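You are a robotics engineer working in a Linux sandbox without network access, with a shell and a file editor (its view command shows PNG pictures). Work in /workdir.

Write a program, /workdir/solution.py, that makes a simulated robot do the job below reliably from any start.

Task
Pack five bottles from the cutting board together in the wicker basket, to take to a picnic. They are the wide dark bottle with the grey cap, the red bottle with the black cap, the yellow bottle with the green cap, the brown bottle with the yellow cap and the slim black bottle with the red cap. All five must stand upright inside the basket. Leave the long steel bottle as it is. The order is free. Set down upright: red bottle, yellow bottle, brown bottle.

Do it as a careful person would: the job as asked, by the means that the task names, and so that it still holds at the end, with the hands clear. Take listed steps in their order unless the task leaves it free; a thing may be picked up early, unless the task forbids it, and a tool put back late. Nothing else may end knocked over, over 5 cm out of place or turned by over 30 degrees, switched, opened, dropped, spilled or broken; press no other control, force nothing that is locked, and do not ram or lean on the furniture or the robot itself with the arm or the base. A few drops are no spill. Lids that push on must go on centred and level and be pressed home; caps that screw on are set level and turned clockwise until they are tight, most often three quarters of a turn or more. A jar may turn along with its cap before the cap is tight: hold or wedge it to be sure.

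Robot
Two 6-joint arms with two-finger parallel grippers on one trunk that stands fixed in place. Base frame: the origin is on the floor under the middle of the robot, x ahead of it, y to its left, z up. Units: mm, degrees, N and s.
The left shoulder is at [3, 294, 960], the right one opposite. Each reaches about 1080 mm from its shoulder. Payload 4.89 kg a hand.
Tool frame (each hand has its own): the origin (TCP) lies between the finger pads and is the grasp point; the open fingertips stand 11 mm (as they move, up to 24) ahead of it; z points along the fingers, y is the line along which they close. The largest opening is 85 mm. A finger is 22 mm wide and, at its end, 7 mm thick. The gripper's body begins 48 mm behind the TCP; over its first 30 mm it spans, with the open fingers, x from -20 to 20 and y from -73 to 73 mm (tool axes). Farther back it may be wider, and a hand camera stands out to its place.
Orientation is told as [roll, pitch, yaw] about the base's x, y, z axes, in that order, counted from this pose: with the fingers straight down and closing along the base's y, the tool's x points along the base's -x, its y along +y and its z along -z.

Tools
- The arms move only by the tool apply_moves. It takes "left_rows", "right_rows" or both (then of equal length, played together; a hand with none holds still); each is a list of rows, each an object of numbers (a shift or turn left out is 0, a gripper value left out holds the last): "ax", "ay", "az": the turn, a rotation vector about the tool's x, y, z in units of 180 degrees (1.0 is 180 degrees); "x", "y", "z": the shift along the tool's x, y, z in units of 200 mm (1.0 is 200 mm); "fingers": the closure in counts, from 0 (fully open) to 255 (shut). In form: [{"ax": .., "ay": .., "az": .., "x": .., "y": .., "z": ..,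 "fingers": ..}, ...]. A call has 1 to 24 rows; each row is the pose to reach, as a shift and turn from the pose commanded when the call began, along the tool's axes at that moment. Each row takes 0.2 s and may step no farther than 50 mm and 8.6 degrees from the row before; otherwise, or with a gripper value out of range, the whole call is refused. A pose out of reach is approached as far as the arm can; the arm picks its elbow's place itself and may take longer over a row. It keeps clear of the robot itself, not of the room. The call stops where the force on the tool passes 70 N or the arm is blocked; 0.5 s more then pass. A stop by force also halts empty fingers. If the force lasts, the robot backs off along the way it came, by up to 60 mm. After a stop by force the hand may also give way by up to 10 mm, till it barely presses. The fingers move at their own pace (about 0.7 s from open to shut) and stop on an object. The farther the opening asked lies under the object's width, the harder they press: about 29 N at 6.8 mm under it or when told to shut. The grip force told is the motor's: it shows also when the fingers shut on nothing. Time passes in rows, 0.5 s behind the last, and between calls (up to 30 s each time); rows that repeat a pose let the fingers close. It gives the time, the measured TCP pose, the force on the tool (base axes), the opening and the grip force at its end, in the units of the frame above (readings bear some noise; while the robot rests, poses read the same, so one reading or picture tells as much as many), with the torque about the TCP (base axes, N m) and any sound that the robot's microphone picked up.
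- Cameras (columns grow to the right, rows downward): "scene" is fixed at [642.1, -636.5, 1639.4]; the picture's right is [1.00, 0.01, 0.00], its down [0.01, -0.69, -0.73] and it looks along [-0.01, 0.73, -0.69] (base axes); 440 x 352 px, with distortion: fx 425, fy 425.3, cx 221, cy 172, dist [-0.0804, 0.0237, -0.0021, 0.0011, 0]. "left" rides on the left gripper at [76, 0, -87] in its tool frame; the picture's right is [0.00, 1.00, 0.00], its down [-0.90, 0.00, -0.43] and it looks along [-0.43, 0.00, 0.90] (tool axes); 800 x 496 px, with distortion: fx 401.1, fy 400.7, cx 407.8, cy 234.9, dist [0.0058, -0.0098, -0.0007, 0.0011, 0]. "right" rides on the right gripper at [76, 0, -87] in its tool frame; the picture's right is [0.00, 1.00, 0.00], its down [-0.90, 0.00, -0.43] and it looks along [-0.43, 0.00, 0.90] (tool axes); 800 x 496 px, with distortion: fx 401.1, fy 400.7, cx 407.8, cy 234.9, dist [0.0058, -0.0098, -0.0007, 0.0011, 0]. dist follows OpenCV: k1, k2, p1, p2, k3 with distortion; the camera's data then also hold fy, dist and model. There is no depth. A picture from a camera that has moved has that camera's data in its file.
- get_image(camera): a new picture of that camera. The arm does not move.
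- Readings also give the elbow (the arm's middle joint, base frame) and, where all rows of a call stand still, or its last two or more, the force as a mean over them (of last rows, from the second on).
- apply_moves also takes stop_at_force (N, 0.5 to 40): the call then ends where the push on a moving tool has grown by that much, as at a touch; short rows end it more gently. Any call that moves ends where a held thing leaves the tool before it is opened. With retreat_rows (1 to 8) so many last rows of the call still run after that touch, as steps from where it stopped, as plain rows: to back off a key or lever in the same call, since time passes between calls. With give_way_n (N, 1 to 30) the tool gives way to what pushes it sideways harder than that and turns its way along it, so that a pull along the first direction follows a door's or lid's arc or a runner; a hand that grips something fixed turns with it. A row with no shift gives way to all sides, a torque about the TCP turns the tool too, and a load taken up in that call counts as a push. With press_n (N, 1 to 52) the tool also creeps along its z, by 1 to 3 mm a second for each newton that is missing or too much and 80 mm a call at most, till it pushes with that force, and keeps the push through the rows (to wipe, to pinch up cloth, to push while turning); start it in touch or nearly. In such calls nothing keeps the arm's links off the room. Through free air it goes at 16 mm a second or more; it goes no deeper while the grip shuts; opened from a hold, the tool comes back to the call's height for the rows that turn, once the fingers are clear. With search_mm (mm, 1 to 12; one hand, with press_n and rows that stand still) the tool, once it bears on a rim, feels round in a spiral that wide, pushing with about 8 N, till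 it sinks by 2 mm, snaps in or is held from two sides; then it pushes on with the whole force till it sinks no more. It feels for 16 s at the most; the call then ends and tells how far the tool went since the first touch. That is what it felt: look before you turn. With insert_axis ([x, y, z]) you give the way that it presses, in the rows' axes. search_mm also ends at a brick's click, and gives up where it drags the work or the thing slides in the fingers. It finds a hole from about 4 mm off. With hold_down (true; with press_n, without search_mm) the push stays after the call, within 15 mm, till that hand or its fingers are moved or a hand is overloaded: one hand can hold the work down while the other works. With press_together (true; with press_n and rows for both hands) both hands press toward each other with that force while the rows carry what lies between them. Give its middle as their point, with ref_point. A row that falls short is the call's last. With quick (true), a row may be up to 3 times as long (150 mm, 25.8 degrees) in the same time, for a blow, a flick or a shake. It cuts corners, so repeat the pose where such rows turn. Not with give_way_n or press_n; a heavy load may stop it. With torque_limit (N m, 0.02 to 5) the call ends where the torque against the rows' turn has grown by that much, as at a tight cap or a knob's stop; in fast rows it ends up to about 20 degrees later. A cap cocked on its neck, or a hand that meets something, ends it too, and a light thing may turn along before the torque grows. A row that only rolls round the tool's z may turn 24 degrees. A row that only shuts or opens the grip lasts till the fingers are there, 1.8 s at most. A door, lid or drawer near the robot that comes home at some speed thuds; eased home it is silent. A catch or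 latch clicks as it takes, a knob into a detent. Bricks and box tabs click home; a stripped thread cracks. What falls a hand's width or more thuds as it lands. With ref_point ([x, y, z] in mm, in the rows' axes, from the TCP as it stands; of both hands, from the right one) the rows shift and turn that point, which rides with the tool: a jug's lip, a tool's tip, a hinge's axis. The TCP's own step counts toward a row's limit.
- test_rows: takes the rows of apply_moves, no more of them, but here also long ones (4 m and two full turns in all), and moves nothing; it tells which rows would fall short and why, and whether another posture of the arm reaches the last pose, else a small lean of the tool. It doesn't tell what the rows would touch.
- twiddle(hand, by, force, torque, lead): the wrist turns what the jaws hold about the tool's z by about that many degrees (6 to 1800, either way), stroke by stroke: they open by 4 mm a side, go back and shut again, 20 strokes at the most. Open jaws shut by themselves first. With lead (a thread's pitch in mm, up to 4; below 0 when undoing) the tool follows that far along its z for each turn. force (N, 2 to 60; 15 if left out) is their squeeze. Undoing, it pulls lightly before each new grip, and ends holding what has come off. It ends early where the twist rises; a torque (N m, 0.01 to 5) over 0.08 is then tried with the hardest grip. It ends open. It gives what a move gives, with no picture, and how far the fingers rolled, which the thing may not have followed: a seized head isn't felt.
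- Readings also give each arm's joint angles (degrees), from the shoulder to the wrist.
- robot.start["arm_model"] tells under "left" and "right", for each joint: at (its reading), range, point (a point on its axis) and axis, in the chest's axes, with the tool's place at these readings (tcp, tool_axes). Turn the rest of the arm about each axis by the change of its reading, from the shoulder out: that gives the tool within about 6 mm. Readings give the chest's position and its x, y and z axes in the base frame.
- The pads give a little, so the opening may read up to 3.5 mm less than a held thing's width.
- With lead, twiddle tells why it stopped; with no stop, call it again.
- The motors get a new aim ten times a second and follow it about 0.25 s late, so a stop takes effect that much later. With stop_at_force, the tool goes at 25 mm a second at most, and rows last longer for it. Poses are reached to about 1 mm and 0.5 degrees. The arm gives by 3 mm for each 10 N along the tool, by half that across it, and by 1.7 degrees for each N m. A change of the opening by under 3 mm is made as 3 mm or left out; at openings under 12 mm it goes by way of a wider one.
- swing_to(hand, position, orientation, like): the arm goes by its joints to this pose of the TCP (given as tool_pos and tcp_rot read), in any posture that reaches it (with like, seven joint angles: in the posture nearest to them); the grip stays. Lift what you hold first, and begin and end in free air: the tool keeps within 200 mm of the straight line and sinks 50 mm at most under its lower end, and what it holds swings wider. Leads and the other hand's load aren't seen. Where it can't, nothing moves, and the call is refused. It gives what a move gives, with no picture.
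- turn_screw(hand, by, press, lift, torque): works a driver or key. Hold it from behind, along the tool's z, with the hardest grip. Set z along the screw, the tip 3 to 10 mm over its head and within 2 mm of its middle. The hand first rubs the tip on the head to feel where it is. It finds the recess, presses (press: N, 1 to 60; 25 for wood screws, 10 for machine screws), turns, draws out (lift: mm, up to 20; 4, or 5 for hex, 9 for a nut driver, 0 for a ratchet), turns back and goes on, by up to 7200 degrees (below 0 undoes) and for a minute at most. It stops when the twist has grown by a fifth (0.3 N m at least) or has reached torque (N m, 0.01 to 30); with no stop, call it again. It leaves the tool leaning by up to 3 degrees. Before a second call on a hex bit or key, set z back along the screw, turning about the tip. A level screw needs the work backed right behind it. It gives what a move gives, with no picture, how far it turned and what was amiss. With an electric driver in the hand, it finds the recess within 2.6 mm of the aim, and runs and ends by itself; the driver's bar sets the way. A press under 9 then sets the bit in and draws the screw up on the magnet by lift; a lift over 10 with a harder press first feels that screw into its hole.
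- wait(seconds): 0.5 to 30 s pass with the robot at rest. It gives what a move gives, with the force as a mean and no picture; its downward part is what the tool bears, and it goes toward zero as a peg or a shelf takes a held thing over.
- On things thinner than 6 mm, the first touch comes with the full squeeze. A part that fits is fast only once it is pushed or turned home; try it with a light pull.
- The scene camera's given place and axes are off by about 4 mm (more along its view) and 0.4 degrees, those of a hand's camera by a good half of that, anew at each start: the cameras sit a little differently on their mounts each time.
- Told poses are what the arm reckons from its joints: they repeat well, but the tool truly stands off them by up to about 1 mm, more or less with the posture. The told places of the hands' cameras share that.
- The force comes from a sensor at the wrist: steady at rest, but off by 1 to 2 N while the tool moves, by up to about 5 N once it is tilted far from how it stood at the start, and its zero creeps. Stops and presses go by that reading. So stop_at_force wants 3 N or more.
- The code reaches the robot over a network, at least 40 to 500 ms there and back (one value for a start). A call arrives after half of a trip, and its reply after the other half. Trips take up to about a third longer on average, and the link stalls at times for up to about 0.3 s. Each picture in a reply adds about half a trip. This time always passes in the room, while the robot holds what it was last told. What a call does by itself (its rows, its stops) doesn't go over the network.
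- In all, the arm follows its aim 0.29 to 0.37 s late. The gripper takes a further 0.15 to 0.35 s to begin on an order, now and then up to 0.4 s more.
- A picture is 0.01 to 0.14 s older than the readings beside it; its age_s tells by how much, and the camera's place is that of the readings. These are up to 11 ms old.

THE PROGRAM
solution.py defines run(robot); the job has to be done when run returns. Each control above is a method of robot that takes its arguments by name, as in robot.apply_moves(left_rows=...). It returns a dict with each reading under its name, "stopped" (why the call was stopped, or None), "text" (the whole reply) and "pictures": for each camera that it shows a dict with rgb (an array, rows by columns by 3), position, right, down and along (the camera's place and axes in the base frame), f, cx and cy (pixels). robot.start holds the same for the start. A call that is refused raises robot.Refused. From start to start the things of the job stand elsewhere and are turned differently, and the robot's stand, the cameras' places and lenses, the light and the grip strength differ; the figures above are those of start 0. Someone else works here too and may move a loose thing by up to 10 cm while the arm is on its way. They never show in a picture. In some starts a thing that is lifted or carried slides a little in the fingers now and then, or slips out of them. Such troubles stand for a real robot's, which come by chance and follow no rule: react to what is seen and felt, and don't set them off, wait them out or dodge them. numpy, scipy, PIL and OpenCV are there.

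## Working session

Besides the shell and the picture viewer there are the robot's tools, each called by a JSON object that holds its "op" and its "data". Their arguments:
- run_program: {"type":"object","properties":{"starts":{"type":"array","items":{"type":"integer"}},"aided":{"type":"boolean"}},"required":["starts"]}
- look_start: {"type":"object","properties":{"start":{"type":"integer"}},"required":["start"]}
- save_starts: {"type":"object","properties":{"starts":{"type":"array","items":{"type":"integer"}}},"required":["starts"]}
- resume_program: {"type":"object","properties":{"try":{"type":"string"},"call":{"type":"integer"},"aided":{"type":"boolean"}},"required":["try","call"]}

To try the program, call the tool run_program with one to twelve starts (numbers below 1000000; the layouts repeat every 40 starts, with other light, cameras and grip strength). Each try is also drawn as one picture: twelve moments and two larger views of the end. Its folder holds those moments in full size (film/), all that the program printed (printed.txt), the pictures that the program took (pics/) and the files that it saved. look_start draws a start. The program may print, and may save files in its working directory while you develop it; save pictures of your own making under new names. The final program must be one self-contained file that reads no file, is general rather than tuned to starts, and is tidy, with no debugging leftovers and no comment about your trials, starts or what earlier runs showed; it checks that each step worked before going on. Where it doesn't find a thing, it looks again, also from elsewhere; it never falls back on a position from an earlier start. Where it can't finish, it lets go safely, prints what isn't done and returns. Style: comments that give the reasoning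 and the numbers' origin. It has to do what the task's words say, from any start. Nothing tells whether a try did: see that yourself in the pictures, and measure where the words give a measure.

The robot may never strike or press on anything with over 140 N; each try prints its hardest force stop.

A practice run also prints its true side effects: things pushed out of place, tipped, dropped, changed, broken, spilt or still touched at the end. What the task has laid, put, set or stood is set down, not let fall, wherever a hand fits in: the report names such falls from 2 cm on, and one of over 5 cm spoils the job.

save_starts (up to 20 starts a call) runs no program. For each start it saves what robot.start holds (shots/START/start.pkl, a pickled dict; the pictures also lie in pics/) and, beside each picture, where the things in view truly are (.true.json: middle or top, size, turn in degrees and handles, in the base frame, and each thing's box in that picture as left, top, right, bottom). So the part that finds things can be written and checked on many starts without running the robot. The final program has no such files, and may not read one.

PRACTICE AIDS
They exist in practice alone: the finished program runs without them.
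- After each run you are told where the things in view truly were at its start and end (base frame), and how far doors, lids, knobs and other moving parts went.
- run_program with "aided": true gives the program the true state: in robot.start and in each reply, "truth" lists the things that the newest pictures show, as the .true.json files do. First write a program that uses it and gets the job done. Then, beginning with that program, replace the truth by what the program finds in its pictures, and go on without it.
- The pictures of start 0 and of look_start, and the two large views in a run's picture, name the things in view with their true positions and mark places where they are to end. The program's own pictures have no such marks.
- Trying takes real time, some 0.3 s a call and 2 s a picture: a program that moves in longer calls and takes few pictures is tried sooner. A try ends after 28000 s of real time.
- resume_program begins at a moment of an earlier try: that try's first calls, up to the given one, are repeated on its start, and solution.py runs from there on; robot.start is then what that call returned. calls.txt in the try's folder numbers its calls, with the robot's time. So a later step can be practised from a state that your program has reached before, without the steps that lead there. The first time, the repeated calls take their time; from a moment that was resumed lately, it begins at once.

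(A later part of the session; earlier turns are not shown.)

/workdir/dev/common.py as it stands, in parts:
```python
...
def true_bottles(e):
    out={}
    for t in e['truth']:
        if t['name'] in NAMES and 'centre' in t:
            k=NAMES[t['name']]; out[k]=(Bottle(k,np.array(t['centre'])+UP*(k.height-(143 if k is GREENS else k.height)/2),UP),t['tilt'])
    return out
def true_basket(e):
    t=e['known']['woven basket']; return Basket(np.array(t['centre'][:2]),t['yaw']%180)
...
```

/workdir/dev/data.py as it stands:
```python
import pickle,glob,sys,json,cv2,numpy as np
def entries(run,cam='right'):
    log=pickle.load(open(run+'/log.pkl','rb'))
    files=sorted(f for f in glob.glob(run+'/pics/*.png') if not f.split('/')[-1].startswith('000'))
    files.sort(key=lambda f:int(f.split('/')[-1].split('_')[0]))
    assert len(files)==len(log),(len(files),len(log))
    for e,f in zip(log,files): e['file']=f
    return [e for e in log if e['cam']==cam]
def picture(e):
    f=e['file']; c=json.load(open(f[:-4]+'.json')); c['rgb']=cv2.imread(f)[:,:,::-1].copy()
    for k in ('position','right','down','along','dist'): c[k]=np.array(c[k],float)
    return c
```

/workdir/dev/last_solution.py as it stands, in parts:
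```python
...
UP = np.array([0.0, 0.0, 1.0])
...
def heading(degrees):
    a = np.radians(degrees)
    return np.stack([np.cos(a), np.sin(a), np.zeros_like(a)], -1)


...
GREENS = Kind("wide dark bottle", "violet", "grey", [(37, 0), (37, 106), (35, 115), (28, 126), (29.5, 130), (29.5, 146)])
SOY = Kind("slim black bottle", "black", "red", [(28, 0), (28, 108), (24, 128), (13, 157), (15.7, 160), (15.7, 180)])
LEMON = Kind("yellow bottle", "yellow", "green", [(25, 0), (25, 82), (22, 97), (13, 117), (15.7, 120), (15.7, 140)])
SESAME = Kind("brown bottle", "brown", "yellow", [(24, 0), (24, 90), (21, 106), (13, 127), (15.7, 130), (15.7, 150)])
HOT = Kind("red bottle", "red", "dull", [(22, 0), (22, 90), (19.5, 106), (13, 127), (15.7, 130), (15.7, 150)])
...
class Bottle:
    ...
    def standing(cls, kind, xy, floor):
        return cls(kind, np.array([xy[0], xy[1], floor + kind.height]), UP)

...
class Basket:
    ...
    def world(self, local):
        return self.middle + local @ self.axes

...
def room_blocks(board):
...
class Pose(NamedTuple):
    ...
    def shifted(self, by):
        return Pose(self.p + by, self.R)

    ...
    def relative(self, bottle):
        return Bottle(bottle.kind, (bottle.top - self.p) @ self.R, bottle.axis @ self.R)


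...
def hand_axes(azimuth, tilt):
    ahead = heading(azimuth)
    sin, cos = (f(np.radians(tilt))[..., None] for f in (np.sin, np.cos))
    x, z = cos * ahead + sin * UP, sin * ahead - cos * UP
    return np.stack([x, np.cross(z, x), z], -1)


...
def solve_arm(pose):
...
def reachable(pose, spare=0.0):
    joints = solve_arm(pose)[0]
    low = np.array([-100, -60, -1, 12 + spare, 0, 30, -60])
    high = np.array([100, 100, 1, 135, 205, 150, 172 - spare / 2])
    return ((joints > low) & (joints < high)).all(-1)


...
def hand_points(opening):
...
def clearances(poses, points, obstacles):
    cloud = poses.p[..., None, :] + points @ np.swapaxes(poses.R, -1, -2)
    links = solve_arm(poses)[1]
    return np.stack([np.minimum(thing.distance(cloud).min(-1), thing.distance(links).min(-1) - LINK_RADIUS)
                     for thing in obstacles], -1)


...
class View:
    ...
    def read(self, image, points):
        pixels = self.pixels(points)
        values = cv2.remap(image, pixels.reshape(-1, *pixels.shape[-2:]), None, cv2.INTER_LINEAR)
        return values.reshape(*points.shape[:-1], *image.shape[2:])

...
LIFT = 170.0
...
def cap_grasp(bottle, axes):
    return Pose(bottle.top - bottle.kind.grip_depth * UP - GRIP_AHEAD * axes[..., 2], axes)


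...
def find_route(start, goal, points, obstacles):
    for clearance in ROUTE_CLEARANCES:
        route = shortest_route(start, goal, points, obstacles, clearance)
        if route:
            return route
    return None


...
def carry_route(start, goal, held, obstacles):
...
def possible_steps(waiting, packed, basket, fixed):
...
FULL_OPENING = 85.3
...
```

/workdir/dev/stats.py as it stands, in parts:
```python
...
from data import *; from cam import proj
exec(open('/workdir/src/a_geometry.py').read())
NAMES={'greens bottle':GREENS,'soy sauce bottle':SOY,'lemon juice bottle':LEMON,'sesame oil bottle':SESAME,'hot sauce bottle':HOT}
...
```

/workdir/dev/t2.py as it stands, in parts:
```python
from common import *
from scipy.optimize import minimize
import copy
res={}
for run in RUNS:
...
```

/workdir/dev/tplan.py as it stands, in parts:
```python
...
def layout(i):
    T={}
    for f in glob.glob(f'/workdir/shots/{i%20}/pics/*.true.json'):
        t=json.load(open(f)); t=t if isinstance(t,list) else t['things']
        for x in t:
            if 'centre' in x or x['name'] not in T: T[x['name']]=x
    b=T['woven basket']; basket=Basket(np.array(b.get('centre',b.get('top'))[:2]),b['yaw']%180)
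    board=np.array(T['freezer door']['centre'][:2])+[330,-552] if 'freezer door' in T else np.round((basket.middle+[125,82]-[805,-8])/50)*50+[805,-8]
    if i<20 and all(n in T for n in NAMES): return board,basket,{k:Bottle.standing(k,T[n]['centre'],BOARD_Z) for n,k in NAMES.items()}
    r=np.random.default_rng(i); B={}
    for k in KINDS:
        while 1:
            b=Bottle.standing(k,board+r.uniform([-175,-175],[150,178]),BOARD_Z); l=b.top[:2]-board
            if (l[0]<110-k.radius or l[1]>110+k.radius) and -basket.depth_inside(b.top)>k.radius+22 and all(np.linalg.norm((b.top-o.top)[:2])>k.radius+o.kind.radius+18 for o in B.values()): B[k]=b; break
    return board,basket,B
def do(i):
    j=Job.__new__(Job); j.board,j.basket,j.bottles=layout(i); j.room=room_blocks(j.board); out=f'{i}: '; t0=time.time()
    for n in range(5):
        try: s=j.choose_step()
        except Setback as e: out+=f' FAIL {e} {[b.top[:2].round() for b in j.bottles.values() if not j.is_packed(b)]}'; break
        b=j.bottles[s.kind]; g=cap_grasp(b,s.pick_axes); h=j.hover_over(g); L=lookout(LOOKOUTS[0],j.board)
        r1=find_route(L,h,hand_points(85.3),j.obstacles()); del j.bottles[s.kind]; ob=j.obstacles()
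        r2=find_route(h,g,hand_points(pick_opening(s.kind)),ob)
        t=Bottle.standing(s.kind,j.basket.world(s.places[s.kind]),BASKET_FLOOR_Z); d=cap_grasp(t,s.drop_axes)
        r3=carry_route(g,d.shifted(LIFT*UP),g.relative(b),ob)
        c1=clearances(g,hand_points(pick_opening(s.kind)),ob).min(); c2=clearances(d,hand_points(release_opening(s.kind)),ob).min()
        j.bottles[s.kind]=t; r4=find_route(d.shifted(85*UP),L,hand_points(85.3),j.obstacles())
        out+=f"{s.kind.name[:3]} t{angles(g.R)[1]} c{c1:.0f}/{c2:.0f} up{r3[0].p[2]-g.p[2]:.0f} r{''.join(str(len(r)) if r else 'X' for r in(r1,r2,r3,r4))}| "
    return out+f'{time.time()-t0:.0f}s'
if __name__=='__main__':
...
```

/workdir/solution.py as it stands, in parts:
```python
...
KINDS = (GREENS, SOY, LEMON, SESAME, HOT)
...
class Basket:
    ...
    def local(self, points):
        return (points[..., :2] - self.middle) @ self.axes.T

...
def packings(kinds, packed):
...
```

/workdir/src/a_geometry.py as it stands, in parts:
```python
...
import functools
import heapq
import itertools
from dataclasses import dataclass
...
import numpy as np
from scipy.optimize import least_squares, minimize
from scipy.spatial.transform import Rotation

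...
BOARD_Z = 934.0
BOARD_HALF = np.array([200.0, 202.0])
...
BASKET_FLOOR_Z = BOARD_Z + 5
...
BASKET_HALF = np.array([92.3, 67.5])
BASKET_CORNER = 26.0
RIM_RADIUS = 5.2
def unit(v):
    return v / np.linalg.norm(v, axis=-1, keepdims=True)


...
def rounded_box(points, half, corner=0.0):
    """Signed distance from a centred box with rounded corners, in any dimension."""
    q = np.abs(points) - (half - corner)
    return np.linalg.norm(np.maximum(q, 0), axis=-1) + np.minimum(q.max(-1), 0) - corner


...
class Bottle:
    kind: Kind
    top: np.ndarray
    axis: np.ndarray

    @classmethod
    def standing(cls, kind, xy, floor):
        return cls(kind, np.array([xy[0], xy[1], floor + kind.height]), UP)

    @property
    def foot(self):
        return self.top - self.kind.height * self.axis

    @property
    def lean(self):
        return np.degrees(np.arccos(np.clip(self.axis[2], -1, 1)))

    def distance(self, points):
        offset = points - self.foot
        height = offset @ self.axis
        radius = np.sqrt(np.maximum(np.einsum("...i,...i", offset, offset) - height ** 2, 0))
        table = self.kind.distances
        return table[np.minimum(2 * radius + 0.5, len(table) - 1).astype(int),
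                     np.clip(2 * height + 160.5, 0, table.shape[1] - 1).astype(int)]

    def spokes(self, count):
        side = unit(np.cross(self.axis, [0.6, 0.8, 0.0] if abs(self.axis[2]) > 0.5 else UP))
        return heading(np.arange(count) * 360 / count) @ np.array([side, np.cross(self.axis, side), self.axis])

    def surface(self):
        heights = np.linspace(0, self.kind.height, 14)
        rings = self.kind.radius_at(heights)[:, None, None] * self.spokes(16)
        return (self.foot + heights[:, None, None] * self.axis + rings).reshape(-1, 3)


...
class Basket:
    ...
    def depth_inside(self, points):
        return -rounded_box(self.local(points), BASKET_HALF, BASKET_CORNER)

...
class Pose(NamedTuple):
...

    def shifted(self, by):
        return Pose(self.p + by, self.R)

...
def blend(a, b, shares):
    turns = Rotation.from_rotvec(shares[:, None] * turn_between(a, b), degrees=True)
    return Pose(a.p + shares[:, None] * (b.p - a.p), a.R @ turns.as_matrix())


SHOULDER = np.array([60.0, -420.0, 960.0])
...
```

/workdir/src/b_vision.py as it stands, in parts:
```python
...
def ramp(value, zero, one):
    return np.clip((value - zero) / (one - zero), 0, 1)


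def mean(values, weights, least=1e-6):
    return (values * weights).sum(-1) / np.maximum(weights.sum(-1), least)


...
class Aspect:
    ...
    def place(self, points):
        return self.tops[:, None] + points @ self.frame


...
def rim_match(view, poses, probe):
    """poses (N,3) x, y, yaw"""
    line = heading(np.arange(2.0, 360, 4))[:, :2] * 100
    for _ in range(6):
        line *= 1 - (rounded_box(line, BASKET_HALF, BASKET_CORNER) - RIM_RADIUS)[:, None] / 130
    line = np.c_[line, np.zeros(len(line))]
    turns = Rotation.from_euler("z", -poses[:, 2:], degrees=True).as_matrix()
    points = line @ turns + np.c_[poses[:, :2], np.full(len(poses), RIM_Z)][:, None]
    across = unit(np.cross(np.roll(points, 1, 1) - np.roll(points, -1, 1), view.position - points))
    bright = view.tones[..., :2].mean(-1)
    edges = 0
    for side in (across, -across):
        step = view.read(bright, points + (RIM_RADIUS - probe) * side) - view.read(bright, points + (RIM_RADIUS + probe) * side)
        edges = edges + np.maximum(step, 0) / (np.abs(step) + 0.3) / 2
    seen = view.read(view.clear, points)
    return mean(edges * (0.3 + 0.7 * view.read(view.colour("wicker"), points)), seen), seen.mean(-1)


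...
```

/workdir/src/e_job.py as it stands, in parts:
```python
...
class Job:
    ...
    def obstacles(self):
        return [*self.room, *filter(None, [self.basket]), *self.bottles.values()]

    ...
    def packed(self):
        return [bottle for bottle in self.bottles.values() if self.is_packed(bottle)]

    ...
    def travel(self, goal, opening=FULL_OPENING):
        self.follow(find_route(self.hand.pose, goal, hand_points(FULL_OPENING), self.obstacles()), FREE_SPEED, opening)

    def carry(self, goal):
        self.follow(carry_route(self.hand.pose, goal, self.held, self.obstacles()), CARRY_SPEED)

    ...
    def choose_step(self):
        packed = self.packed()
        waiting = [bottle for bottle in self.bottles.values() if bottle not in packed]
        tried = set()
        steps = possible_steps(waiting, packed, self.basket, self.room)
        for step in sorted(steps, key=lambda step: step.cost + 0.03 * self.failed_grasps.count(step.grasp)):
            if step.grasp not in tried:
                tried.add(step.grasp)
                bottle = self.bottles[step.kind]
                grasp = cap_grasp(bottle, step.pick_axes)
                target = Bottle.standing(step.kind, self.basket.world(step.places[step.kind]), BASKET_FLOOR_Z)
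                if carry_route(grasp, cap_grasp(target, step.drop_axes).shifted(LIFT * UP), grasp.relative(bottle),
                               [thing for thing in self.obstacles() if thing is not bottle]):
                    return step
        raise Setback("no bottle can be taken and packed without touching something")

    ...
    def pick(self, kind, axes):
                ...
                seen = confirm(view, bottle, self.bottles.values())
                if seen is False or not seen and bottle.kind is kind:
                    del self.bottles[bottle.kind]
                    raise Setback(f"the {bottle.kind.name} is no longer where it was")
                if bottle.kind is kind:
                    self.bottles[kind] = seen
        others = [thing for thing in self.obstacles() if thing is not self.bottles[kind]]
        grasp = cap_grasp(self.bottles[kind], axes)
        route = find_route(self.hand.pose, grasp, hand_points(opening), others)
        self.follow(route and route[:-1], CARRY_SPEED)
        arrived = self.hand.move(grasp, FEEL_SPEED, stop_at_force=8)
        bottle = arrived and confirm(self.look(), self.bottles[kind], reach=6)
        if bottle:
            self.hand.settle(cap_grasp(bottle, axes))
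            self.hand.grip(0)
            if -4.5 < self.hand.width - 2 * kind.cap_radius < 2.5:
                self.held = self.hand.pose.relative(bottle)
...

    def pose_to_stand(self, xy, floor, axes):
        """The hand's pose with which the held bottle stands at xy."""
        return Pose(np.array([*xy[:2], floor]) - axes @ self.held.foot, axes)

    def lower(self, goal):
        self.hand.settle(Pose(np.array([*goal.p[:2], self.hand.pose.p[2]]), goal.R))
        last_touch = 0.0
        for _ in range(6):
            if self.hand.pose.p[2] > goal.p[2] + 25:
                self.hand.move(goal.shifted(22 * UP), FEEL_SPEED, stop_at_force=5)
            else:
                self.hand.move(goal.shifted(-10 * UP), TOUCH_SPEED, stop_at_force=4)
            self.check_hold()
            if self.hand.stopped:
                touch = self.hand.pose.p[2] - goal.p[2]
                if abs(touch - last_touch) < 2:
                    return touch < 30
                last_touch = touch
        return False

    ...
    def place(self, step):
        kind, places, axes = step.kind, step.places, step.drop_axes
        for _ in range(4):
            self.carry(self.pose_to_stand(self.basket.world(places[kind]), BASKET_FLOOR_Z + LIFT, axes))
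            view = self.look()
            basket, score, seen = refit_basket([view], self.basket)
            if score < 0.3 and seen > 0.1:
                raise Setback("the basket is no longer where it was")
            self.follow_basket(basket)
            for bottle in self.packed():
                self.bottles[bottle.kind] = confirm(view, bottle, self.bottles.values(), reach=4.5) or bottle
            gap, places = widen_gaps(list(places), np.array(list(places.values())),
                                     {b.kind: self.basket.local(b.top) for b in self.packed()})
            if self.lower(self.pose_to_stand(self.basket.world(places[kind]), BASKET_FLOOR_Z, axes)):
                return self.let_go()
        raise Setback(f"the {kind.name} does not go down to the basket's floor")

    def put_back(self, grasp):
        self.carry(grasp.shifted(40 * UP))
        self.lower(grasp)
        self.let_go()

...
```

{"op": "resume_program", "data": {"try": "006_start17", "call": 210, "aided": true}}

```text
start 17: the program crashed; ended at 486 s after 1 calls; force stops 0; side effects: soy sauce bottle tipped; picture: runs/008_start17/film.png
truly, at the start (base frame, mm): greens bottle middle [890.0, -77.0, 1005.0], turned -156.0 degrees; woven basket top [748.0, -88.0, 939.0], turned 87.0 degrees; hot sauce bottle middle [823.0, 148.0, 1009.0], turned -87.0 degrees; lemon juice bottle middle [892.0, 91.0, 1004.0], turned -67.0 degrees; sesame oil bottle middle [685.0, 216.0, 1009.0], turned -6.0 degrees; soy sauce bottle middle [826.0, 219.0, 1024.0], turned 18.0 degrees; freezer door middle [525.0, 594.0, 1319.0], turned to 0.0 degrees (shut 0.0, open 115.0); sweetener box middle [664.0, -545.0, 992.0], turned -98.0 degrees; kitchen timer dial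 middle [502.0, -861.0, 953.0], turned to 0.0 degrees (shut 0.0, open 330.0); kitchen timer middle [502.0, -860.0, 927.0], turned -90.0 degrees; dish soap spray bottle middle [575.0, -903.0, 1056.0], turned -152.0 degrees
truly, at the end (base frame, mm): greens bottle middle [767.0, -123.0, 1011.0], turned -128.0 degrees; woven basket top [748.0, -88.0, 939.0], turned 87.0 degrees; hot sauce bottle middle [708.0, -146.0, 1014.0], turned -117.0 degrees; lemon juice bottle middle [722.0, -28.0, 1009.0], turned -77.0 degrees; sesame oil bottle middle [713.0, -83.0, 1014.0], turned 10.0 degrees; soy sauce bottle middle [902.0, 166.0, 961.0], turned -69.0 degrees; greens bottle cap middle [767.0, -123.0, 1078.0], turned -128.0 degrees; freezer door middle [525.0, 594.0, 1319.0], turned to 0.0 degrees (shut 0.0, open 115.0); woven basket middle [748.0, -88.0, 984.0], turned 87.0 degrees
truly, parts that move: freezer door turns from 0 (shut) to 115 (open) degrees: 0 at the start, 0 to 0 on the way, 0 at the end; kitchen timer dial turns from 0 (shut) to 330 (open) degrees: 0 at the start, 0 to 0 on the way, 0 at the end; faucet spout turns from 0 (shut) to 95 (open) degrees: 0 at the start, 0 to 0 on the way, 0 at the end; faucet lever turns from 0 (shut) to 32 (open) degrees: -0 at the start, -0 to -0 on the way, -0 at the end
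[]
Traceback (most recent call last):
  File "solution.py", line 1054, in run
    tilt,flip,g,c=min(opts,key=lambda o:o[0]); axes=g.R
                  ~~~^^^^^^^^^^^^^^^^^^^^^^^^
ValueError: min() iterable argument is empty
```

```bash
cd /workdir && cat > dev/t1.py <<'E'
import glob
for f in sorted(glob.glob('/workdir/src/*.py')): exec(open(f).read())
np.set_printoptions(precision=0,suppress=True,linewidth=200)
k=SOY; a=heading(np.array(21.)); c=np.array([902,166,961.]); b=Bottle(k,c+a*k.height/2,a)
basket=Basket(np.array([748,-88.]),87)
obs=[basket,Bottle.standing(GREENS,(767,-123),939),Bottle.standing(LEMON,(722,-28),939),b]
for depth in (10,100):
  for flip in (1,-1):
    for tilt in (0,10,20,30,40,50,60):
        axes=hand_axes(np.array(21.),np.array(float(tilt)))*[flip,flip,1]
        g=Pose(b.top-depth*a-12*axes[:,2],axes)
        print(depth,flip,tilt,solve_arm(g)[0],reachable(g,3),reachable(g.shifted(90*UP),3),clearances(g,hand_points(55 if depth<20 else 80),obs))
E
python dev/t1.py
```

```text
10 1 0 [  27.   76.    0.    0.   76.   90. -174.] False False [44. 23. 39. 12.]
10 1 10 [  27.   76.    0.    0.   86.   91. -174.] False False [39. 11. 30. 12.]
10 1 20 [  27.   77.    0.    0.   97.   92. -174.] False False [34.  3. 24. 10.]
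10 1 30 [  28.   79.    0.    0.  109.   93. -174.] False False [  9. -12.   6.   3.]
10 1 40 [  28.   81.    0.    0.  121.   94. -175.] False False [-21. -26. -12.  -4.]
10 1 50 [  28.   84.    0.    0.  134.   95. -175.] False False [-41. -31. -20. -16.]
10 1 60 [  28.   87.    0.    0.  147.   96. -176.] False False [-48. -27. -24. -24.]
10 -1 0 [27. 76.  0.  0. 76. 90.  6.] False False [44. 23. 39. 12.]
10 -1 10 [27. 76.  0.  0. 86. 91.  6.] False False [39. 11. 30. 12.]
10 -1 20 [27. 77.  0.  0. 97. 92.  6.] False False [34.  3. 24. 10.]
10 -1 30 [ 28.  79.   0.   0. 109.  93.   6.] False False [  9. -12.   6.  -6.]
10 -1 40 [ 28.  81.   0.   0. 121.  94.   5.] False False [-21. -26. -12. -28.]
10 -1 50 [ 28.  84.   0.   0. 134.  95.   5.] False False [-41. -31. -20. -27.]
10 -1 60 [ 28.  87.   0.   0. 147.  96.   4.] False False [-48. -27. -24. -16.]
100 1 0 [  27.   74.    0.    0.   74.   90. -174.] False False [64. 36. 54. 12.]
100 1 10 [  28.   75.    0.    0.   85.   91. -173.] False False [59. 38. 48. 12.]
100 1 20 [  28.   76.    0.    0.   96.   92. -173.] False False [40. 15. 27.  8.]
100 1 30 [  28.   74.    0.    9.  112.   94. -174.] False False [33.  6.  6.  2.]
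100 1 40 [  29.   64.    0.   34.  138.   95. -174.] False False [  6. -20. -38.  -5.]
100 1 50 [  29.   62.    0.   44.  156.   96. -175.] False False [-35. -24. -48. -12.]
100 1 60 [  29.   63.    0.   49.  172.   97. -176.] False False [-49. -19. -48. -18.]
100 -1 0 [27. 74.  0.  0. 74. 90.  6.] False False [64. 36. 54. 12.]
100 -1 10 [28. 75.  0.  0. 85. 91.  7.] False False [59. 38. 48. 12.]
100 -1 20 [28. 76.  0.  0. 96. 92.  7.] False False [40. 15. 27.  8.]
100 -1 30 [ 28.  74.   0.   9. 112.  94.   6.] False False [33.  6.  6.  2.]
100 -1 40 [ 29.  64.   0.  34. 138.  95.   6.] True True [  6. -20. -38.  -5.]
100 -1 50 [ 29.  62.   0.  44. 156.  96.   5.] True True [-35. -24. -48. -12.]
100 -1 60 [ 29.  63.   0.  49. 172.  97.   4.] True True [-49. -19. -48. -18.]
```

```bash
cd /workdir && cat > dev/t1.py <<'E'
import glob
for f in sorted(glob.glob('/workdir/src/*.py')): exec(open(f).read())
np.set_printoptions(precision=1,suppress=True,linewidth=200)
def angles(R): return int(round(np.degrees(np.arctan2(-R[0,1],R[1,1])))),int(round(np.degrees(np.arctan2(R[2,0],-R[2,2]))))
basket=Basket(np.array([680,-40.]),90); room=room_blocks(np.array([808,40.]))
P=[Bottle.standing(k,xy,939) for k,xy in ((GREENS,(702,-75)),(LEMON,(648,20)),(SESAME,(645,-36)),(SOY,(703,3)))]
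b=Bottle.standing(HOT,(673,122),934)
for s in possible_steps([b],P,basket,room):
    g=cap_grasp(b,s.pick_axes); t=Bottle.standing(HOT,basket.world(s.places[HOT]),939); d=cap_grasp(t,s.drop_axes).shifted(LIFT*UP)
    r=carry_route(g,d,g.relative(b),[*room,basket,*P])
    print(round(s.cost,3),angles(s.pick_axes),angles(s.drop_axes),t.top,solve_arm(g)[0],solve_arm(d)[0],r and len(r))
E
python dev/t1.py; grep -n "choose_step\|pick \|lower\|Setback" runs/006_start5/dev.log | head -40 | cut -c1-200
```

```text
1.616 (-120, 20) (-140, 20) [ 641.8 -103.  1089. ] [ 28.9  34.3   0.   60.4 112.   79.8 150.5] [ 13.5  11.4   0.   67.4  96.8  81.2 154.9] 3
1.617 (-120, 10) (-130, 10) [ 641.8 -103.  1089. ] [ 30.5  40.4   0.   46.5  95.6  85.1 150.9] [ 14.7  18.5   0.   53.9  80.7  84.2 145.1] 3
1.617 (-120, 30) (-140, 30) [ 641.8 -103.  1089. ] [ 27.2  30.3   0.   71.5 127.7  74.3 150.8] [ 11.6   6.    0.   78.5 111.4  76.2 154.9] 3
1.633 (-110, 40) (-140, 40) [ 641.8 -103.  1089. ] [ 23.7  29.1   0.   78.  137.3  62.3 141.3] [  9.6   2.    0.   88.4 126.3  71.  155.8] 3
1.637 (-120, 0) (-130, 0) [ 641.8 -103.  1089. ] [ 32.1  50.1   0.   26.4  76.5  90.  152.1] [ 16.9  26.7   0.   39.4  66.   90.  146.9] 4
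1.732 (-50, 50) (-140, 50) [ 641.8 -103.  1089. ] [19.  54.7  0.  25.3 56.8 44.3 59.2] [  7.7  -0.4   0.   97.1 142.   65.8 157.9] 3
1.753 (-130, 60) (-140, 60) [ 641.8 -103.  1089. ] [ 25.6  29.4   0.   93.9 181.   69.1 167.2] [  5.9  -0.8   0.  104.5 158.8  61.  161.3] 3
12:> choose_step 
13:< choose_step yellow bottle cost 1.522 pick (-90, 20) drop (-140, 20) at [59.5 30.6]
14:> pick 
24:< pick err [-0.   0.5 -0. ] w 31.3
37:> choose_step 
38:< choose_step yellow bottle cost 1.524 pick (-100, 30) drop (-140, 30) at [59.5 30.6]
39:> pick 
49:< pick err [-0.6  0.6 -0.4] w 31.3
58:> lower aim [647.8  18.7 939. ] local [59.5 30.7] basket err (array([-1.3, -0.7]), np.float64(0.2)) held err [ 0.3 -1.7]
67:< lower True foot [648.2  19.4 939.6]
81:> choose_step 
82:< choose_step slim black bottle cost 1.513 pick (-130, 30) drop (-140, 30) at [ 44.8 -26.4]
83:> pick 
93:< pick err [0.3 0.4 0.1] w 31.3
103:> lower aim [704.1   3.8 939. ] local [ 44.7 -26.4] basket err (array([-2.5, -0.8]), np.float64(-0.3)) held err [ 0.4 -0.3]
112:< lower True foot [703.7   3.7 939.7]
125:> choose_step 
126:< choose_step brown bottle cost 1.514 pick (-130, 40) drop (-120, 40) at [ 2.  35.7]
127:> pick 
136:< pick err [-1.1  0.5 -1. ] w 31.3
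149:> lower aim [644.2 -36.6 939. ] local [ 4.3 35.6] basket err (array([-0.2, -0.5]), np.float64(0.7)) held err [-0.1 -1.4]
159:< lower True foot [643.9 -36.7 943.5]
172:> choose_step 
173:< choose_step wide dark bottle cost 1.429 pick (-130, 30) drop (-70, 30) at [-33.4 -22.6]
174:> pick 
183:< pick err [0.9 0.9 0.5] w 58.8
193:> lower aim [702.1 -74.6 939. ] local [-33.2 -22.6] basket err (array([-0.5, -1.4]), np.float64(0.0)) held err [-0.3  1.2]
202:< lower True foot [702.4 -74.2 940.3]
215:> choose_step 
216:! choose_step Setback('no bottle can be taken and packed without touching something')
228:> choose_step 
229:! choose_step Setback('no bottle can be taken and packed without touching something')
241:> choose_step 
242:! choose_step Setback('no bottle can be taken and packed without touching something')
254:> choose_step 
255:! choose_step Setback('no bottle can be taken and packed without touching something')
267:> choose_step 
268:! choose_step Setback('no bottle can be taken and packed without touching something')
280:> choose_step 
281:! choose_step Setback('no bottle can be taken and packed without touching something')
```

```bash
cd /workdir && cat > dev/t1.py <<'E'
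import glob,sys
sys.path.insert(0,'dev')
from common import *
for f in sorted(glob.glob('/workdir/src/[cde]*.py')): exec(open(f).read())
np.set_printoptions(precision=1,suppress=True,linewidth=200)
def angles(R): return int(round(np.degrees(np.arctan2(R[0,1],-R[1,1])))),int(round(np.degrees(np.arctan2(R[2,0],-R[2,2]))))
e=entries('runs/006_start5')[-1]; T=true_bottles(e); print({k.name:b[0].top for k,b in T.items()}, true_basket(e))
basket=true_basket(e); basket=Basket(basket.middle+[-0.7,1],basket.yaw+.5); room=room_blocks(np.array([808,40.]))
P=[Bottle.standing(k,T[k][0].top[:2]+[-2,-.6],939) for k in KINDS[:4]]
b=Bottle.standing(HOT,T[HOT][0].top[:2]+[-2,-1],934)
print(packings((HOT,),{p.kind:basket.local(p.top) for p in P}))
for s in possible_steps([b],P,basket,room):
    g=cap_grasp(b,s.pick_axes); t=Bottle.standing(HOT,basket.world(s.places[HOT]),939); d=cap_grasp(t,s.drop_axes).shifted(LIFT*UP)
    r=carry_route(g,d,g.relative(b),[*room,basket,*P])
    print(round(s.cost,3),angles(s.pick_axes),angles(s.drop_axes),t.top,solve_arm(g)[0],solve_arm(d)[0],r and len(r))
E
python dev/t1.py; diff <(head -975 runs/006_start5/solution.py) <(cat src/*.py) | head -30
```

```text
{'wide dark bottle': array([ 702. ,  -75. , 1085.5]), 'red bottle': array([ 673.,  122., 1084.]), 'yellow bottle': array([ 648.,   20., 1079.]), 'brown bottle': array([ 645.,  -36., 1089.]), 'slim black bottle': array([ 703.,    3., 1119.])} Basket(middle=array([680., -40.]), yaw=90.0)
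[(np.float64(-5.423429360727809), {<common.Kind object at 0x7f92d190c3e0>: array([  7.2, -50.9])}), (np.float64(-7.13002958042847), {<common.Kind object at 0x7f92d190c3e0>: array([ 75.2, -48.2])})]
```

```bash
cd /workdir && python - <<'E'
import re
s=open('src/a_geometry.py').read()
s=s.replace("import heapq\n","")
s=s.replace("from scipy.optimize import least_squares, minimize\n","from scipy.optimize import minimize\nfrom scipy.sparse.csgraph import dijkstra\n")
s=s.replace('''    def distance(self, points):
        offset = points - self.foot
''','''    @property
    def middle(self):
        return self.top - self.kind.height / 2 * self.axis

    @property
    def lowest(self):
        radii, heights = self.kind.outline.T
        return self.foot[2] + (heights * self.axis[2] - radii * np.hypot(*self.axis[:2])).min()

    def distance(self, points):
        offset = points - self.foot
''')
s=s.replace('''    def distance(self, points):
        aside = np.abs(self.depth_inside(points) + RIM_RADIUS) - RIM_RADIUS
''','''    def ring(self, beyond, count):
        """Places all round the basket, that far beyond the inner side of its wall."""
        local = heading((np.arange(count) + 0.5) * 360 / count)[:, :2] * (BASKET_HALF + beyond)
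        for _ in range(8):
            local -= unit(local) * (rounded_box(local, BASKET_HALF, BASKET_CORNER) - beyond)[:, None]
        return self.world(local)

    def distance(self, points):
        aside = np.abs(self.depth_inside(points) + RIM_RADIUS) - RIM_RADIUS
''')
s=s.replace('''    def shifted(self, by):''','''    def at(self, index):
        return Pose(self.p[index], self.R[index])

    def shifted(self, by):''')
open('src/a_geometry.py','w').write(s)

s=open('src/b_vision.py').read()
a=s.index("    line = heading(np.arange(2.0, 360, 4))"); b=s.index("    turns = Rotation.from_euler(\"z\", -poses")
s=s[:a]+"    line = np.c_[Basket(np.zeros(2), 0.0).ring(RIM_RADIUS, 90), np.zeros(90)]\n"+s[b:]
open('src/b_vision.py','w').write(s)
E
cat > src/c_plan.py <<'E'


GRIP_AHEAD = 8.0
TILTS = np.arange(0.0, 71, 10)
AZIMUTHS = np.arange(10.0, 141, 10)
LOW, OVER_RIM = 32.0, 121.0
CARRY_LEVELS = (LOW, 70.0, OVER_RIM, 175.0, 210.0)


def pick_opening(kind):
    return min(2 * kind.cap_radius + 24, 85.0)


def release_opening(kind):
    return 2 * kind.cap_radius + 14


def cap_grasp(bottle, axes):
    return Pose(bottle.top - bottle.kind.grip_depth * UP - GRIP_AHEAD * axes[..., 2], axes)


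def holding(held, axes, xy, lowest):
    """The hand's pose with these axes that has the held bottle's middle over xy and its lowest point at that height."""
    turned = Pose(np.zeros(3), axes).carry(held)
    return Pose(np.array([*(xy[:2] - turned.middle[:2]), lowest - turned.lowest]), axes)


def risk(clearance):
    return np.exp(-np.minimum(clearance, 40) / 4)


def stack(poses):
    return Pose(*map(np.array, zip(*poses)))


def separations(poses):
    cosines = (np.einsum("aij,bij->ab", poses.R, poses.R) - 1) / 2
    return np.linalg.norm(poses.p[:, None] - poses.p, axis=-1) + 2 * np.degrees(np.arccos(np.clip(cosines, -1, 1)))


def cheapest_route(nodes, tolls, points, obstacles, margins):
    room, lengths = clearances(nodes, points, obstacles), separations(nodes)
    for margin in margins:
        needed = np.minimum(margin, room[:2].min(0) - 1.5)

        @functools.cache
        def is_free(a, b):
            poses = blend(nodes.at(a), nodes.at(b), np.linspace(0, 1, int(lengths[a, b] / 12) + 3)[1:-1])
            return reachable(poses, -3).all() and (clearances(poses, points, obstacles) >= needed).all()

        usable = reachable(nodes, -3) & (room >= needed).all(-1)
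        usable[:2] = True
        costs = np.where(usable & usable[:, None], tolls * lengths + 60, np.inf)
        for _ in range(250):
            totals, following = dijkstra(costs, directed=False, indices=1, return_predecessors=True)
            if np.isinf(totals[0]):
                break
            path = [0]
            while path[-1] != 1:
                path.append(following[path[-1]])
            blocked = next((leg for leg in zip(path, path[1:]) if not is_free(*leg)), None)
            if not blocked:
                return [nodes.at(i) for i in path[1:]]
            costs[blocked] = costs[blocked[::-1]] = np.inf
    return None


def free_route(start, goal, opening, obstacles):
    nodes = [start, goal]
    for end in (start, goal):
        home = np.degrees(np.arctan2(*(SHOULDER - end.p)[1::-1]))
        backs = [0 * UP] + [far * heading(home + aside) for far in (45, 110) for aside in (0, -45, 45)]
        nodes += [end.shifted(back + rise * UP) for back in backs for rise in (0, 45, 90, 130, 170)]
    return cheapest_route(stack(nodes), 1, hand_points(opening), obstacles, (24, 12))


def passing_over(places, kind, other):
    reach = kind.radius + other.kind.radius
    return ramp(np.linalg.norm(places[..., :2] - other.middle[:2], axis=-1), reach + 4, reach - 10)


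def fall_harm(places, kind, board, basket, bottles=()):
    inside = basket.depth_inside(places)
    height = ramp(places[..., 2] - BOARD_Z, 40, 140)
    over_rim = ramp(np.abs(inside + RIM_RADIUS) - RIM_RADIUS, kind.radius + 4, kind.radius - 4)
    near_edge = ramp(rounded_box(places[..., :2] - board, BOARD_HALF), -kind.radius - 40, 0) * (inside < 0)
    return 1 + 10 * height + 20 * over_rim + 80 * near_edge * (height + 0.1) + 60 * sum(
        passing_over(places, kind, other) for other in bottles)


def gates(kind, basket):
    return basket.ring(2 * RIM_RADIUS + kind.radius + 14, 20)


def carry_route(start, goal, held, board, basket, obstacles):
    ends = [pose.carry(held) for pose in (start, goal)]
    columns = [end.middle[:2] for end in ends]
    columns += [*gates(held.kind, basket), *(columns[0] + 70 * heading(np.arange(0.0, 360, 45))[:, :2])]
    places = [np.append(end.middle[:2], end.lowest) for end in ends]
    places += [np.append(column, BOARD_Z + level) for column in columns for level in CARRY_LEVELS] * 2
    turns = [start.R, goal.R] + [R for R in (start.R, goal.R) for _ in range(len(columns) * len(CARRY_LEVELS))]
    nodes = stack([holding(held, R, place, place[2]) for R, place in zip(turns, places)])
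    places = np.array(places)
    apart = np.abs(places[:, None] - places) > 2
    a, b = np.nonzero(~apart[..., :2].any(-1) | ~apart[..., 2])
    tolls = np.full(apart.shape[:2], np.inf)
    tolls[a, b] = fall_harm(np.linspace(places[a], places[b], 16), held.kind, board, basket,
                            [thing for thing in obstacles if isinstance(thing, Bottle)]).mean(0)
    points = np.vstack([hand_points(2 * held.kind.cap_radius), held.surface()])
    return cheapest_route(nodes, tolls, points, obstacles, (12, 7))


def packing_gaps(places, radii, count):
    first, second = np.triu_indices(len(radii), 1)
    first, second = first[first < count], second[first < count]
    between = np.linalg.norm(places[first] - places[second], axis=1) - radii[first] - radii[second]
    walls = BASKET_HALF - np.abs(places[:count]) - radii[:count, None]
    corners = -rounded_box(places[:count], BASKET_HALF, BASKET_CORNER) - radii[:count]
    return np.concatenate([between, walls.ravel(), corners])


def widen_gaps(places, packed):
    radii = np.array([kind.radius for kind in [*places, *packed]])
    fixed = np.reshape(list(packed.values()), (-1, 2))

    def gaps(x):
        return packing_gaps(np.vstack([x[:-1].reshape(-1, 2), fixed]), radii, len(places))

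    x = minimize(lambda x: -x[-1] - np.minimum(gaps(x), 14).sum() / 50, np.append(list(places.values()), 0),
                 method="SLSQP", constraints={"type": "ineq", "fun": lambda x: gaps(x) - x[-1]},
                 options={"maxiter": 40, "ftol": 1e-3}).x
    return gaps(x).min(), dict(zip(places, x[:-1].reshape(-1, 2)))


def packings(kinds, packed):
    found = []
    if not packed and len(kinds) == len(KINDS):
        rows = np.array([[35, 23], [-50, 30], [-60, -30], [0, -37], [60, -37]])
        for small in itertools.permutations(KINDS[2:]):
            gap, places = widen_gaps(dict(zip([*KINDS[:2], *small], rows)), {})
            found += [(gap, {kind: place * mirror for kind, place in places.items()})
                      for mirror in itertools.product((1, -1), repeat=2)]
        return found
    random = np.random.default_rng(0)
    for _ in range(12 * len(kinds)):
        taken = dict(packed)
        for kind in sorted(kinds, key=lambda kind: -kind.radius):
            spots = random.uniform(-1, 1, (60, 2)) * (BASKET_HALF - kind.radius - 5)
            gaps = [np.linalg.norm(spots - place, axis=1) - kind.radius - other.radius for other, place in taken.items()]
            taken[kind] = spots[np.min([np.zeros(60), *gaps], 0).argmax()]
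        gap, places = widen_gaps({kind: taken[kind] for kind in kinds}, packed)
        if all(max(np.linalg.norm(places[k] - other[k]) for k in kinds) > 12 for _, other in found):
            found.append((gap, places))
    best = max(gap for gap, _ in found)
    return sorted((f for f in found if f[0] > best - 2), key=lambda f: -f[0])[:12]


class GraspTable:
    def __init__(self, bottle, opening, rise, fixed, others=()):
        self.axes = hand_axes(*np.meshgrid(AZIMUTHS, TILTS))
        poses = cap_grasp(bottle, self.axes)
        usable = reachable(poses, 6) & reachable(poses.shifted(rise * UP), 3)
        self.others, self.fixed = [other.kind for other in others], len(fixed)
        self.room = np.full((*usable.shape, len(fixed) + len(others)), -99.0)
        if usable.any():
            self.room[usable] = clearances(poses.at(usable), hand_points(opening), [*fixed, *others])
        self.bias = 1e-4 * np.abs(AZIMUTHS - 55) + 0.02 * ~reachable(poses.shifted(70 * UP))

    def costs(self, present=()):
        columns = [*range(self.fixed)] + [self.fixed + i for i, kind in enumerate(self.others) if kind in present]
        return risk(self.room[..., columns]).sum(-1) + self.bias


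class DropTable(GraspTable):
    def __init__(self, target, board, basket, fixed, others, packed):
        super().__init__(target, release_opening(target.kind), OVER_RIM, fixed, others)
        self.bias += 2e-4 * (50 + heading(AZIMUTHS)[:, :2] @ (target.top[:2] - basket.middle))
        starts = np.c_[gates(target.kind, basket), np.full(20, BOARD_Z + OVER_RIM)]
        ways = np.linspace(starts, [*target.top[:2], BOARD_Z + OVER_RIM], 16)
        lengths = np.linalg.norm(ways[-1] - ways[0], axis=1)
        self.harm = lengths * fall_harm(ways, target.kind, board, basket, packed).mean(0)
        self.harm += OVER_RIM * fall_harm(starts - OVER_RIM / 2 * UP, target.kind, board, basket)
        self.more_harm = {o.kind: 60 * lengths * passing_over(ways, target.kind, o).mean(0) for o in others}

    def costs(self, present=()):
        return super().costs(present) + 4e-5 * (self.harm + sum(self.more_harm[kind] for kind in present)).min()


class Step(NamedTuple):
    cost: float
    kind: Kind
    pick_axes: np.ndarray
    drop_axes: np.ndarray
    places: dict

    @property
    def grasp(self):
        return self.kind, round(self.pick_axes[2, 2], 2)


def possible_steps(waiting, packed, board, basket, fixed):
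    kinds = tuple(bottle.kind for bottle in waiting)
    fixed = [*fixed, basket, *packed]
    picks = {b.kind: GraspTable(b, pick_opening(b.kind), LOW, fixed, [o for o in waiting if o is not b])
             for b in waiting}
    steps = []
    for gap, places in packings(kinds, {b.kind: basket.local(b.top) for b in packed}):
        targets = [Bottle.standing(kind, basket.world(places[kind]), BASKET_FLOOR_Z) for kind in kinds]
        drops = {b.kind: DropTable(b, board, basket, fixed, [o for o in targets if o is not b], packed) for b in targets}

        @functools.cache
        def first_steps(left):
            options = []
            for kind in left:
                pick, drop = picks[kind].costs(left), drops[kind].costs(set(kinds) - set(left))
                rest = tuple(k for k in left if k is not kind)
                after = min(step.cost for step in first_steps(rest)) if rest else 10 * risk(gap)
                totals = pick.min(1) + drop.min(1) + 3e-4 * np.abs(TILTS - 30) + after
                options += [Step(totals[t], kind, picks[kind].axes[t, pick[t].argmin()],
                                 drops[kind].axes[t, drop[t].argmin()], places)
                            for t in range(len(TILTS)) if max(pick[t].min(), drop[t].min()) < risk(-1)]
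            return options or [Step(1e3 * len(left), None, None, None, places)]

        steps += [step for step in first_steps(kinds) if step.kind]
    return sorted(steps, key=lambda step: step.cost)
E
python - <<'E'
s=open('/workdir/src/e_job.py').read()
s=s.replace("find_route(self.hand.pose, goal, hand_points(FULL_OPENING), self.obstacles())","free_route(self.hand.pose, goal, FULL_OPENING, self.obstacles())")
s=s.replace("carry_route(self.hand.pose, goal, self.held, self.obstacles())","carry_route(self.hand.pose, goal, self.held, self.board, self.basket, self.obstacles())")
s=s.replace("possible_steps(waiting, packed, self.basket, self.room)","possible_steps(waiting, packed, self.board, self.basket, self.room)")
s=s.replace('''                target = Bottle.standing(step.kind, self.basket.world(step.places[step.kind]), BASKET_FLOOR_Z)
                if carry_route(grasp, cap_grasp(target, step.drop_axes).shifted(LIFT * UP), grasp.relative(bottle),
''','''                held = grasp.relative(bottle)
                goal = holding(held, step.drop_axes, self.basket.world(step.places[step.kind]), BOARD_Z + OVER_RIM)
                if carry_route(grasp, goal, held, self.board, self.basket,
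''')
s=s.replace("find_route(self.hand.pose, grasp, hand_points(opening), others)","free_route(self.hand.pose, grasp, opening, others)")
a=s.index("    def pose_to_stand"); b=s.index("    def lower")
s=s[:a]+s[b:]
s=s.replace("self.pose_to_stand(self.basket.world(places[kind]), BASKET_FLOOR_Z + LIFT, axes)","holding(self.held, axes, self.basket.world(places[kind]), BOARD_Z + OVER_RIM)")
s=s.replace("self.pose_to_stand(self.basket.world(places[kind]), BASKET_FLOOR_Z, axes)","holding(self.held, axes, self.basket.world(places[kind]), BASKET_FLOOR_Z)")
s=s.replace('''widen_gaps(list(places), np.array(list(places.values())),
                                     {b.kind''','''widen_gaps(places, {b.kind''')
s=s.replace("grasp.shifted(40 * UP)","grasp.shifted(LOW * UP)")
open('/workdir/src/e_job.py','w').write(s)
s=open('/workdir/dev/tplan.py').read()
s=s.replace("    b=T['woven basket'];","    if 'woven basket' not in T: return layout(i+1)\n    b=T['woven basket'];")
a=s.index("        r1=find_route"); b=s.index("    return out+f'{time")
s=s[:a]+'''        r1=free_route(L,h,85.3,j.obstacles()); del j.bottles[s.kind]; ob=j.obstacles()
        r2=free_route(h,g,pick_opening(s.kind),ob)
        t=Bottle.standing(s.kind,j.basket.world(s.places[s.kind]),BASKET_FLOOR_Z); d=cap_grasp(t,s.drop_axes); held=g.relative(b)
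        r3=carry_route(g,holding(held,d.R,t.top,BOARD_Z+OVER_RIM),held,j.board,j.basket,ob)
        F=np.array([p.carry(held).foot for p in [g,*r3]]); harm=sum(np.linalg.norm(q-p)*fall_harm(np.linspace(p,q,30),s.kind,j.board,j.basket,j.bottles.values()).mean() for p,q in zip(F,F[1:]))
        c1=clearances(g,hand_points(pick_opening(s.kind)),ob).min(); c2=clearances(d,hand_points(release_opening(s.kind)),ob).min()
        j.bottles[s.kind]=t; r4=free_route(d.shifted(85*UP),L,85.3,j.obstacles())
        out+=f"{s.kind.name[:3]} t{angles(g.R)[1]} c{c1:.0f}/{c2:.0f} {'-'.join(f'{z-BOARD_Z:.0f}' for z in F[1:,2])} H{harm/1000:.1f}{'' if r1 and r2 and r4 else ' NOROUTE'}| "
'''+s[b:]
open('/workdir/dev/tplan.py','w').write(s)
E
OMP_NUM_THREADS=1 python dev/tplan.py 0 12
```

```text
multiprocessing.pool.RemoteTraceback: 
"""
Traceback (most recent call last):
  File "/workdir/dev/tplan.py", line 25, in do
    try: s=j.choose_step()
           ~~~~~~~~~~~~~^^
  File "<string>", line 101, in choose_step
  File "<string>", line 101, in <lambda>
AttributeError: 'Job' object has no attribute 'failed_grasps'
"""

The above exception was the direct cause of the following exception:

Traceback (most recent call last):
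  File "/workdir/dev/tplan.py", line 39, in <module>
    for o in p.imap(do,range(int(sys.argv[1]),int(sys.argv[2]))): print(o,flush=True)
             ~~~~~~^^^^^^^^^^^^^^^^^^^^^^^^^^^^^^^^^^^^^^^^^^^^^
AttributeError: 'Job' object has no attribute 'failed_grasps'
```

```bash
cd /workdir && sed -i 's/j=Job.__new__(Job);/j=Job.__new__(Job); j.failed_grasps=[];/' dev/tplan.py && OMP_NUM_THREADS=1 timeout 550 python dev/tplan.py 0 20
```

```text
0: bro t30 c44/29 32-32-121-121 H3.2| wid t20 c46/26 32-32-121-121 H3.1| red t0 c32/18 32-32-121-121-121 H2.7| yel t30 c63/18 32-32-32-121-121 H3.3| sli t50 c58/25 32-32-121-121 H3.0| 20s
1: bro t30 c20/29 121-121-121 H4.1| wid t20 c62/26 32-32-121-121 H3.1| red t10 c24/18 32-32-121-121 H3.1| yel t30 c55/18 32-32-121-121-121-121 H4.7| sli t40 c64/26 32-32-121-121 H2.8| 20s
2: bro t30 c22/29 32-32-32-121-121 H3.6| wid t20 c39/26 32-32-121-121 H3.4| yel t10 c28/18 32-32-32-32-32-121-121-121 H3.5| sli t30 c33/26 32-32-121-121 H2.8| red t20 c32/15 32-32-121-121-121 H3.3| 23s
3: red t40 c16/28 32-32-175-175-175-121-121 H9.6| wid t20 c62/25 32-32-121-121 H3.1| yel t30 c30/17 32-32-121-121-121-121-175-175-121 H6.6| bro t20 c39/15 32-32-121-121 H3.1| sli t30 c64/22 32-32-121-121-121 H2.8| 21s
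4: sli t30 c40/56 32-32-121-121 H3.6| yel t30 c31/16 32-32-121-121-121-121 H4.8| red t20 c31/15 32-32-32-121-121 H3.2| wid t10 c33/19 32-32-121-121-121-121 H8.3| bro t10 c38/20 32-32-121-121-121 H2.8| 20s
5: yel t20 c27/22 32-32-32-121-121 H3.0| wid t30 c46/32 32-32-121-121 H3.6| red t10 c41/12 121-121-175-175-121 H10.2| sli t30 c60/26 32-32-32-121-121-121 H4.0| bro t40 c33/14 32-32-121-121-121 H2.7| 19s
6: bro t40 c24/28 32-32-121-121 H3.3| wid t20 c41/26 32-32-121-121 H3.1| red t0 c32/18 32-32-32-32-121-121-121 H7.0| yel t30 c55/18 32-32-121-121-32-32-121-121 H4.7| sli t40 c60/26 32-32-32-121-121 H3.0| 16s
7: bro t30 c28/29 32-32-121-121-121 H8.9| wid t20 c61/26 32-32-121-121 H3.2| yel t30 c28/16 32-32-121-121-175-175-121-121 H9.2| sli t30 c60/26 32-32-121-121 H2.7| red t0 c36/18 32-121-121 H2.7| 22s
8: red t30 c35/28 32-32-121-121 H3.0| yel t20 c39/16 32-32-32-175-175-121 H10.0| wid t20 c38/26 32-32-121-121 H3.1| sli t30 c42/25 32-32-121-121-121 H2.9| bro t10 c33/20 32-32-121-121 H3.5| 28s
9: yel t30 c23/19 32-121-121-121 H6.8| bro t20 c49/25 32-32-121-121 H3.4| wid t20 c42/26 32-32-121-121 H3.5| sli t30 c60/26 32-32-121-121 H2.7| red t0 c32/18 32-32-32-121-121 H3.3| 18s
10: yel t30 c20/17 32-32-121-121 H2.8| sli t30 c37/27 32-32-121-121 H2.7| bro t30 c46/23 32-32-175-175-175-121 H5.2| wid t30 c33/31 32-32-121-121-121 H3.3| red t40 c32/16 32-32-175-175-121 H11.0| 18s
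11: wid t30 c51/32 32-32-121-121 H3.6| bro t20 c22/19 32-32-32-121-121 H3.2| yel t10 c29/18 32-32-32-121-121 H3.4| sli t40 c47/23 32-32-121-121-121 H4.1| red t40 c32/9 32-32-121-121-121 H2.8| 17s
12: bro t30 c31/27 32-32-121-121 H3.2| wid t20 c48/26 32-32-121-121 H3.4| yel t40 c18/17 32-32-32-121-121-121-121 H6.3| red t20 c23/15 32-32-121-121-121 H3.0| sli t30 c62/25 32-32-121-121 H2.7| 19s
13: bro t30 c31/27 32-32-121-121 H3.2| wid t20 c48/26 32-32-121-121 H3.4| yel t40 c18/17 32-32-32-121-121-121-121 H6.3| red t20 c23/15 32-32-121-121-121 H3.0| sli t30 c62/25 32-32-121-121 H2.7| 19s
14: yel t30 c45/21 32-32-121-121-121 H3.3| wid t30 c44/28 32-32-121-121 H3.1| bro t30 c21/27 32-32-32-121-121-121-121 H7.3| red t30 c29/12 32-32-121-121-121 H2.8| sli t30 c60/24 32-32-121-121 H2.7| 19s
15: yel t30 c32/19 32-32-32-32-121-121 H12.5| bro t20 c49/25 32-32-121-121 H3.4| wid t30 c37/22 32-32-121-121 H3.5| sli t30 c57/26 32-32-121-121 H2.7| red t0 c32/18 32-32-32-121-121 H3.3| 22s
16: bro t30 c43/29 32-32-121-121 H3.4| wid t20 c40/26 32-32-121-121 H3.2| red t0 c30/18 32-32-32-121-121 H3.3| yel t30 c66/18 32-32-121-121-121-121 H5.2| sli t30 c62/25 32-32-121-121 H2.7| 17s
17: yel t50 c26/17 32-32-121-121 H3.6| red t30 c19/20 32-32-121-121 H2.9| sli t50 c47/26 32-32-121-121 H4.0| wid t20 c30/14 32-32-121-121-121-121-121 H10.8| bro t20 c18/15 32-32-121-121 H2.8| 16s
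18: red t30 c34/28 32-32-121-121 H3.0| wid t20 c45/26 32-32-121-121 H3.2| bro t10 c24/20 32-32-121-121 H3.6| yel t20 c14/18 32-32-32-175-175-175-175-121-121 H7.0| sli t30 c60/23 32-32-121-121-121 H2.8| 20s
19: yel t40 c22/19 70-70-121-121 H5.2| red t20 c30/24 32-32-121-121 H3.0| wid t20 c39/26 32-32-121-121 H3.1| sli t30 c60/24 32-32-121-121-121 H2.8| bro t10 c36/20 32-32-121-121-121 H3.1| 17s
```

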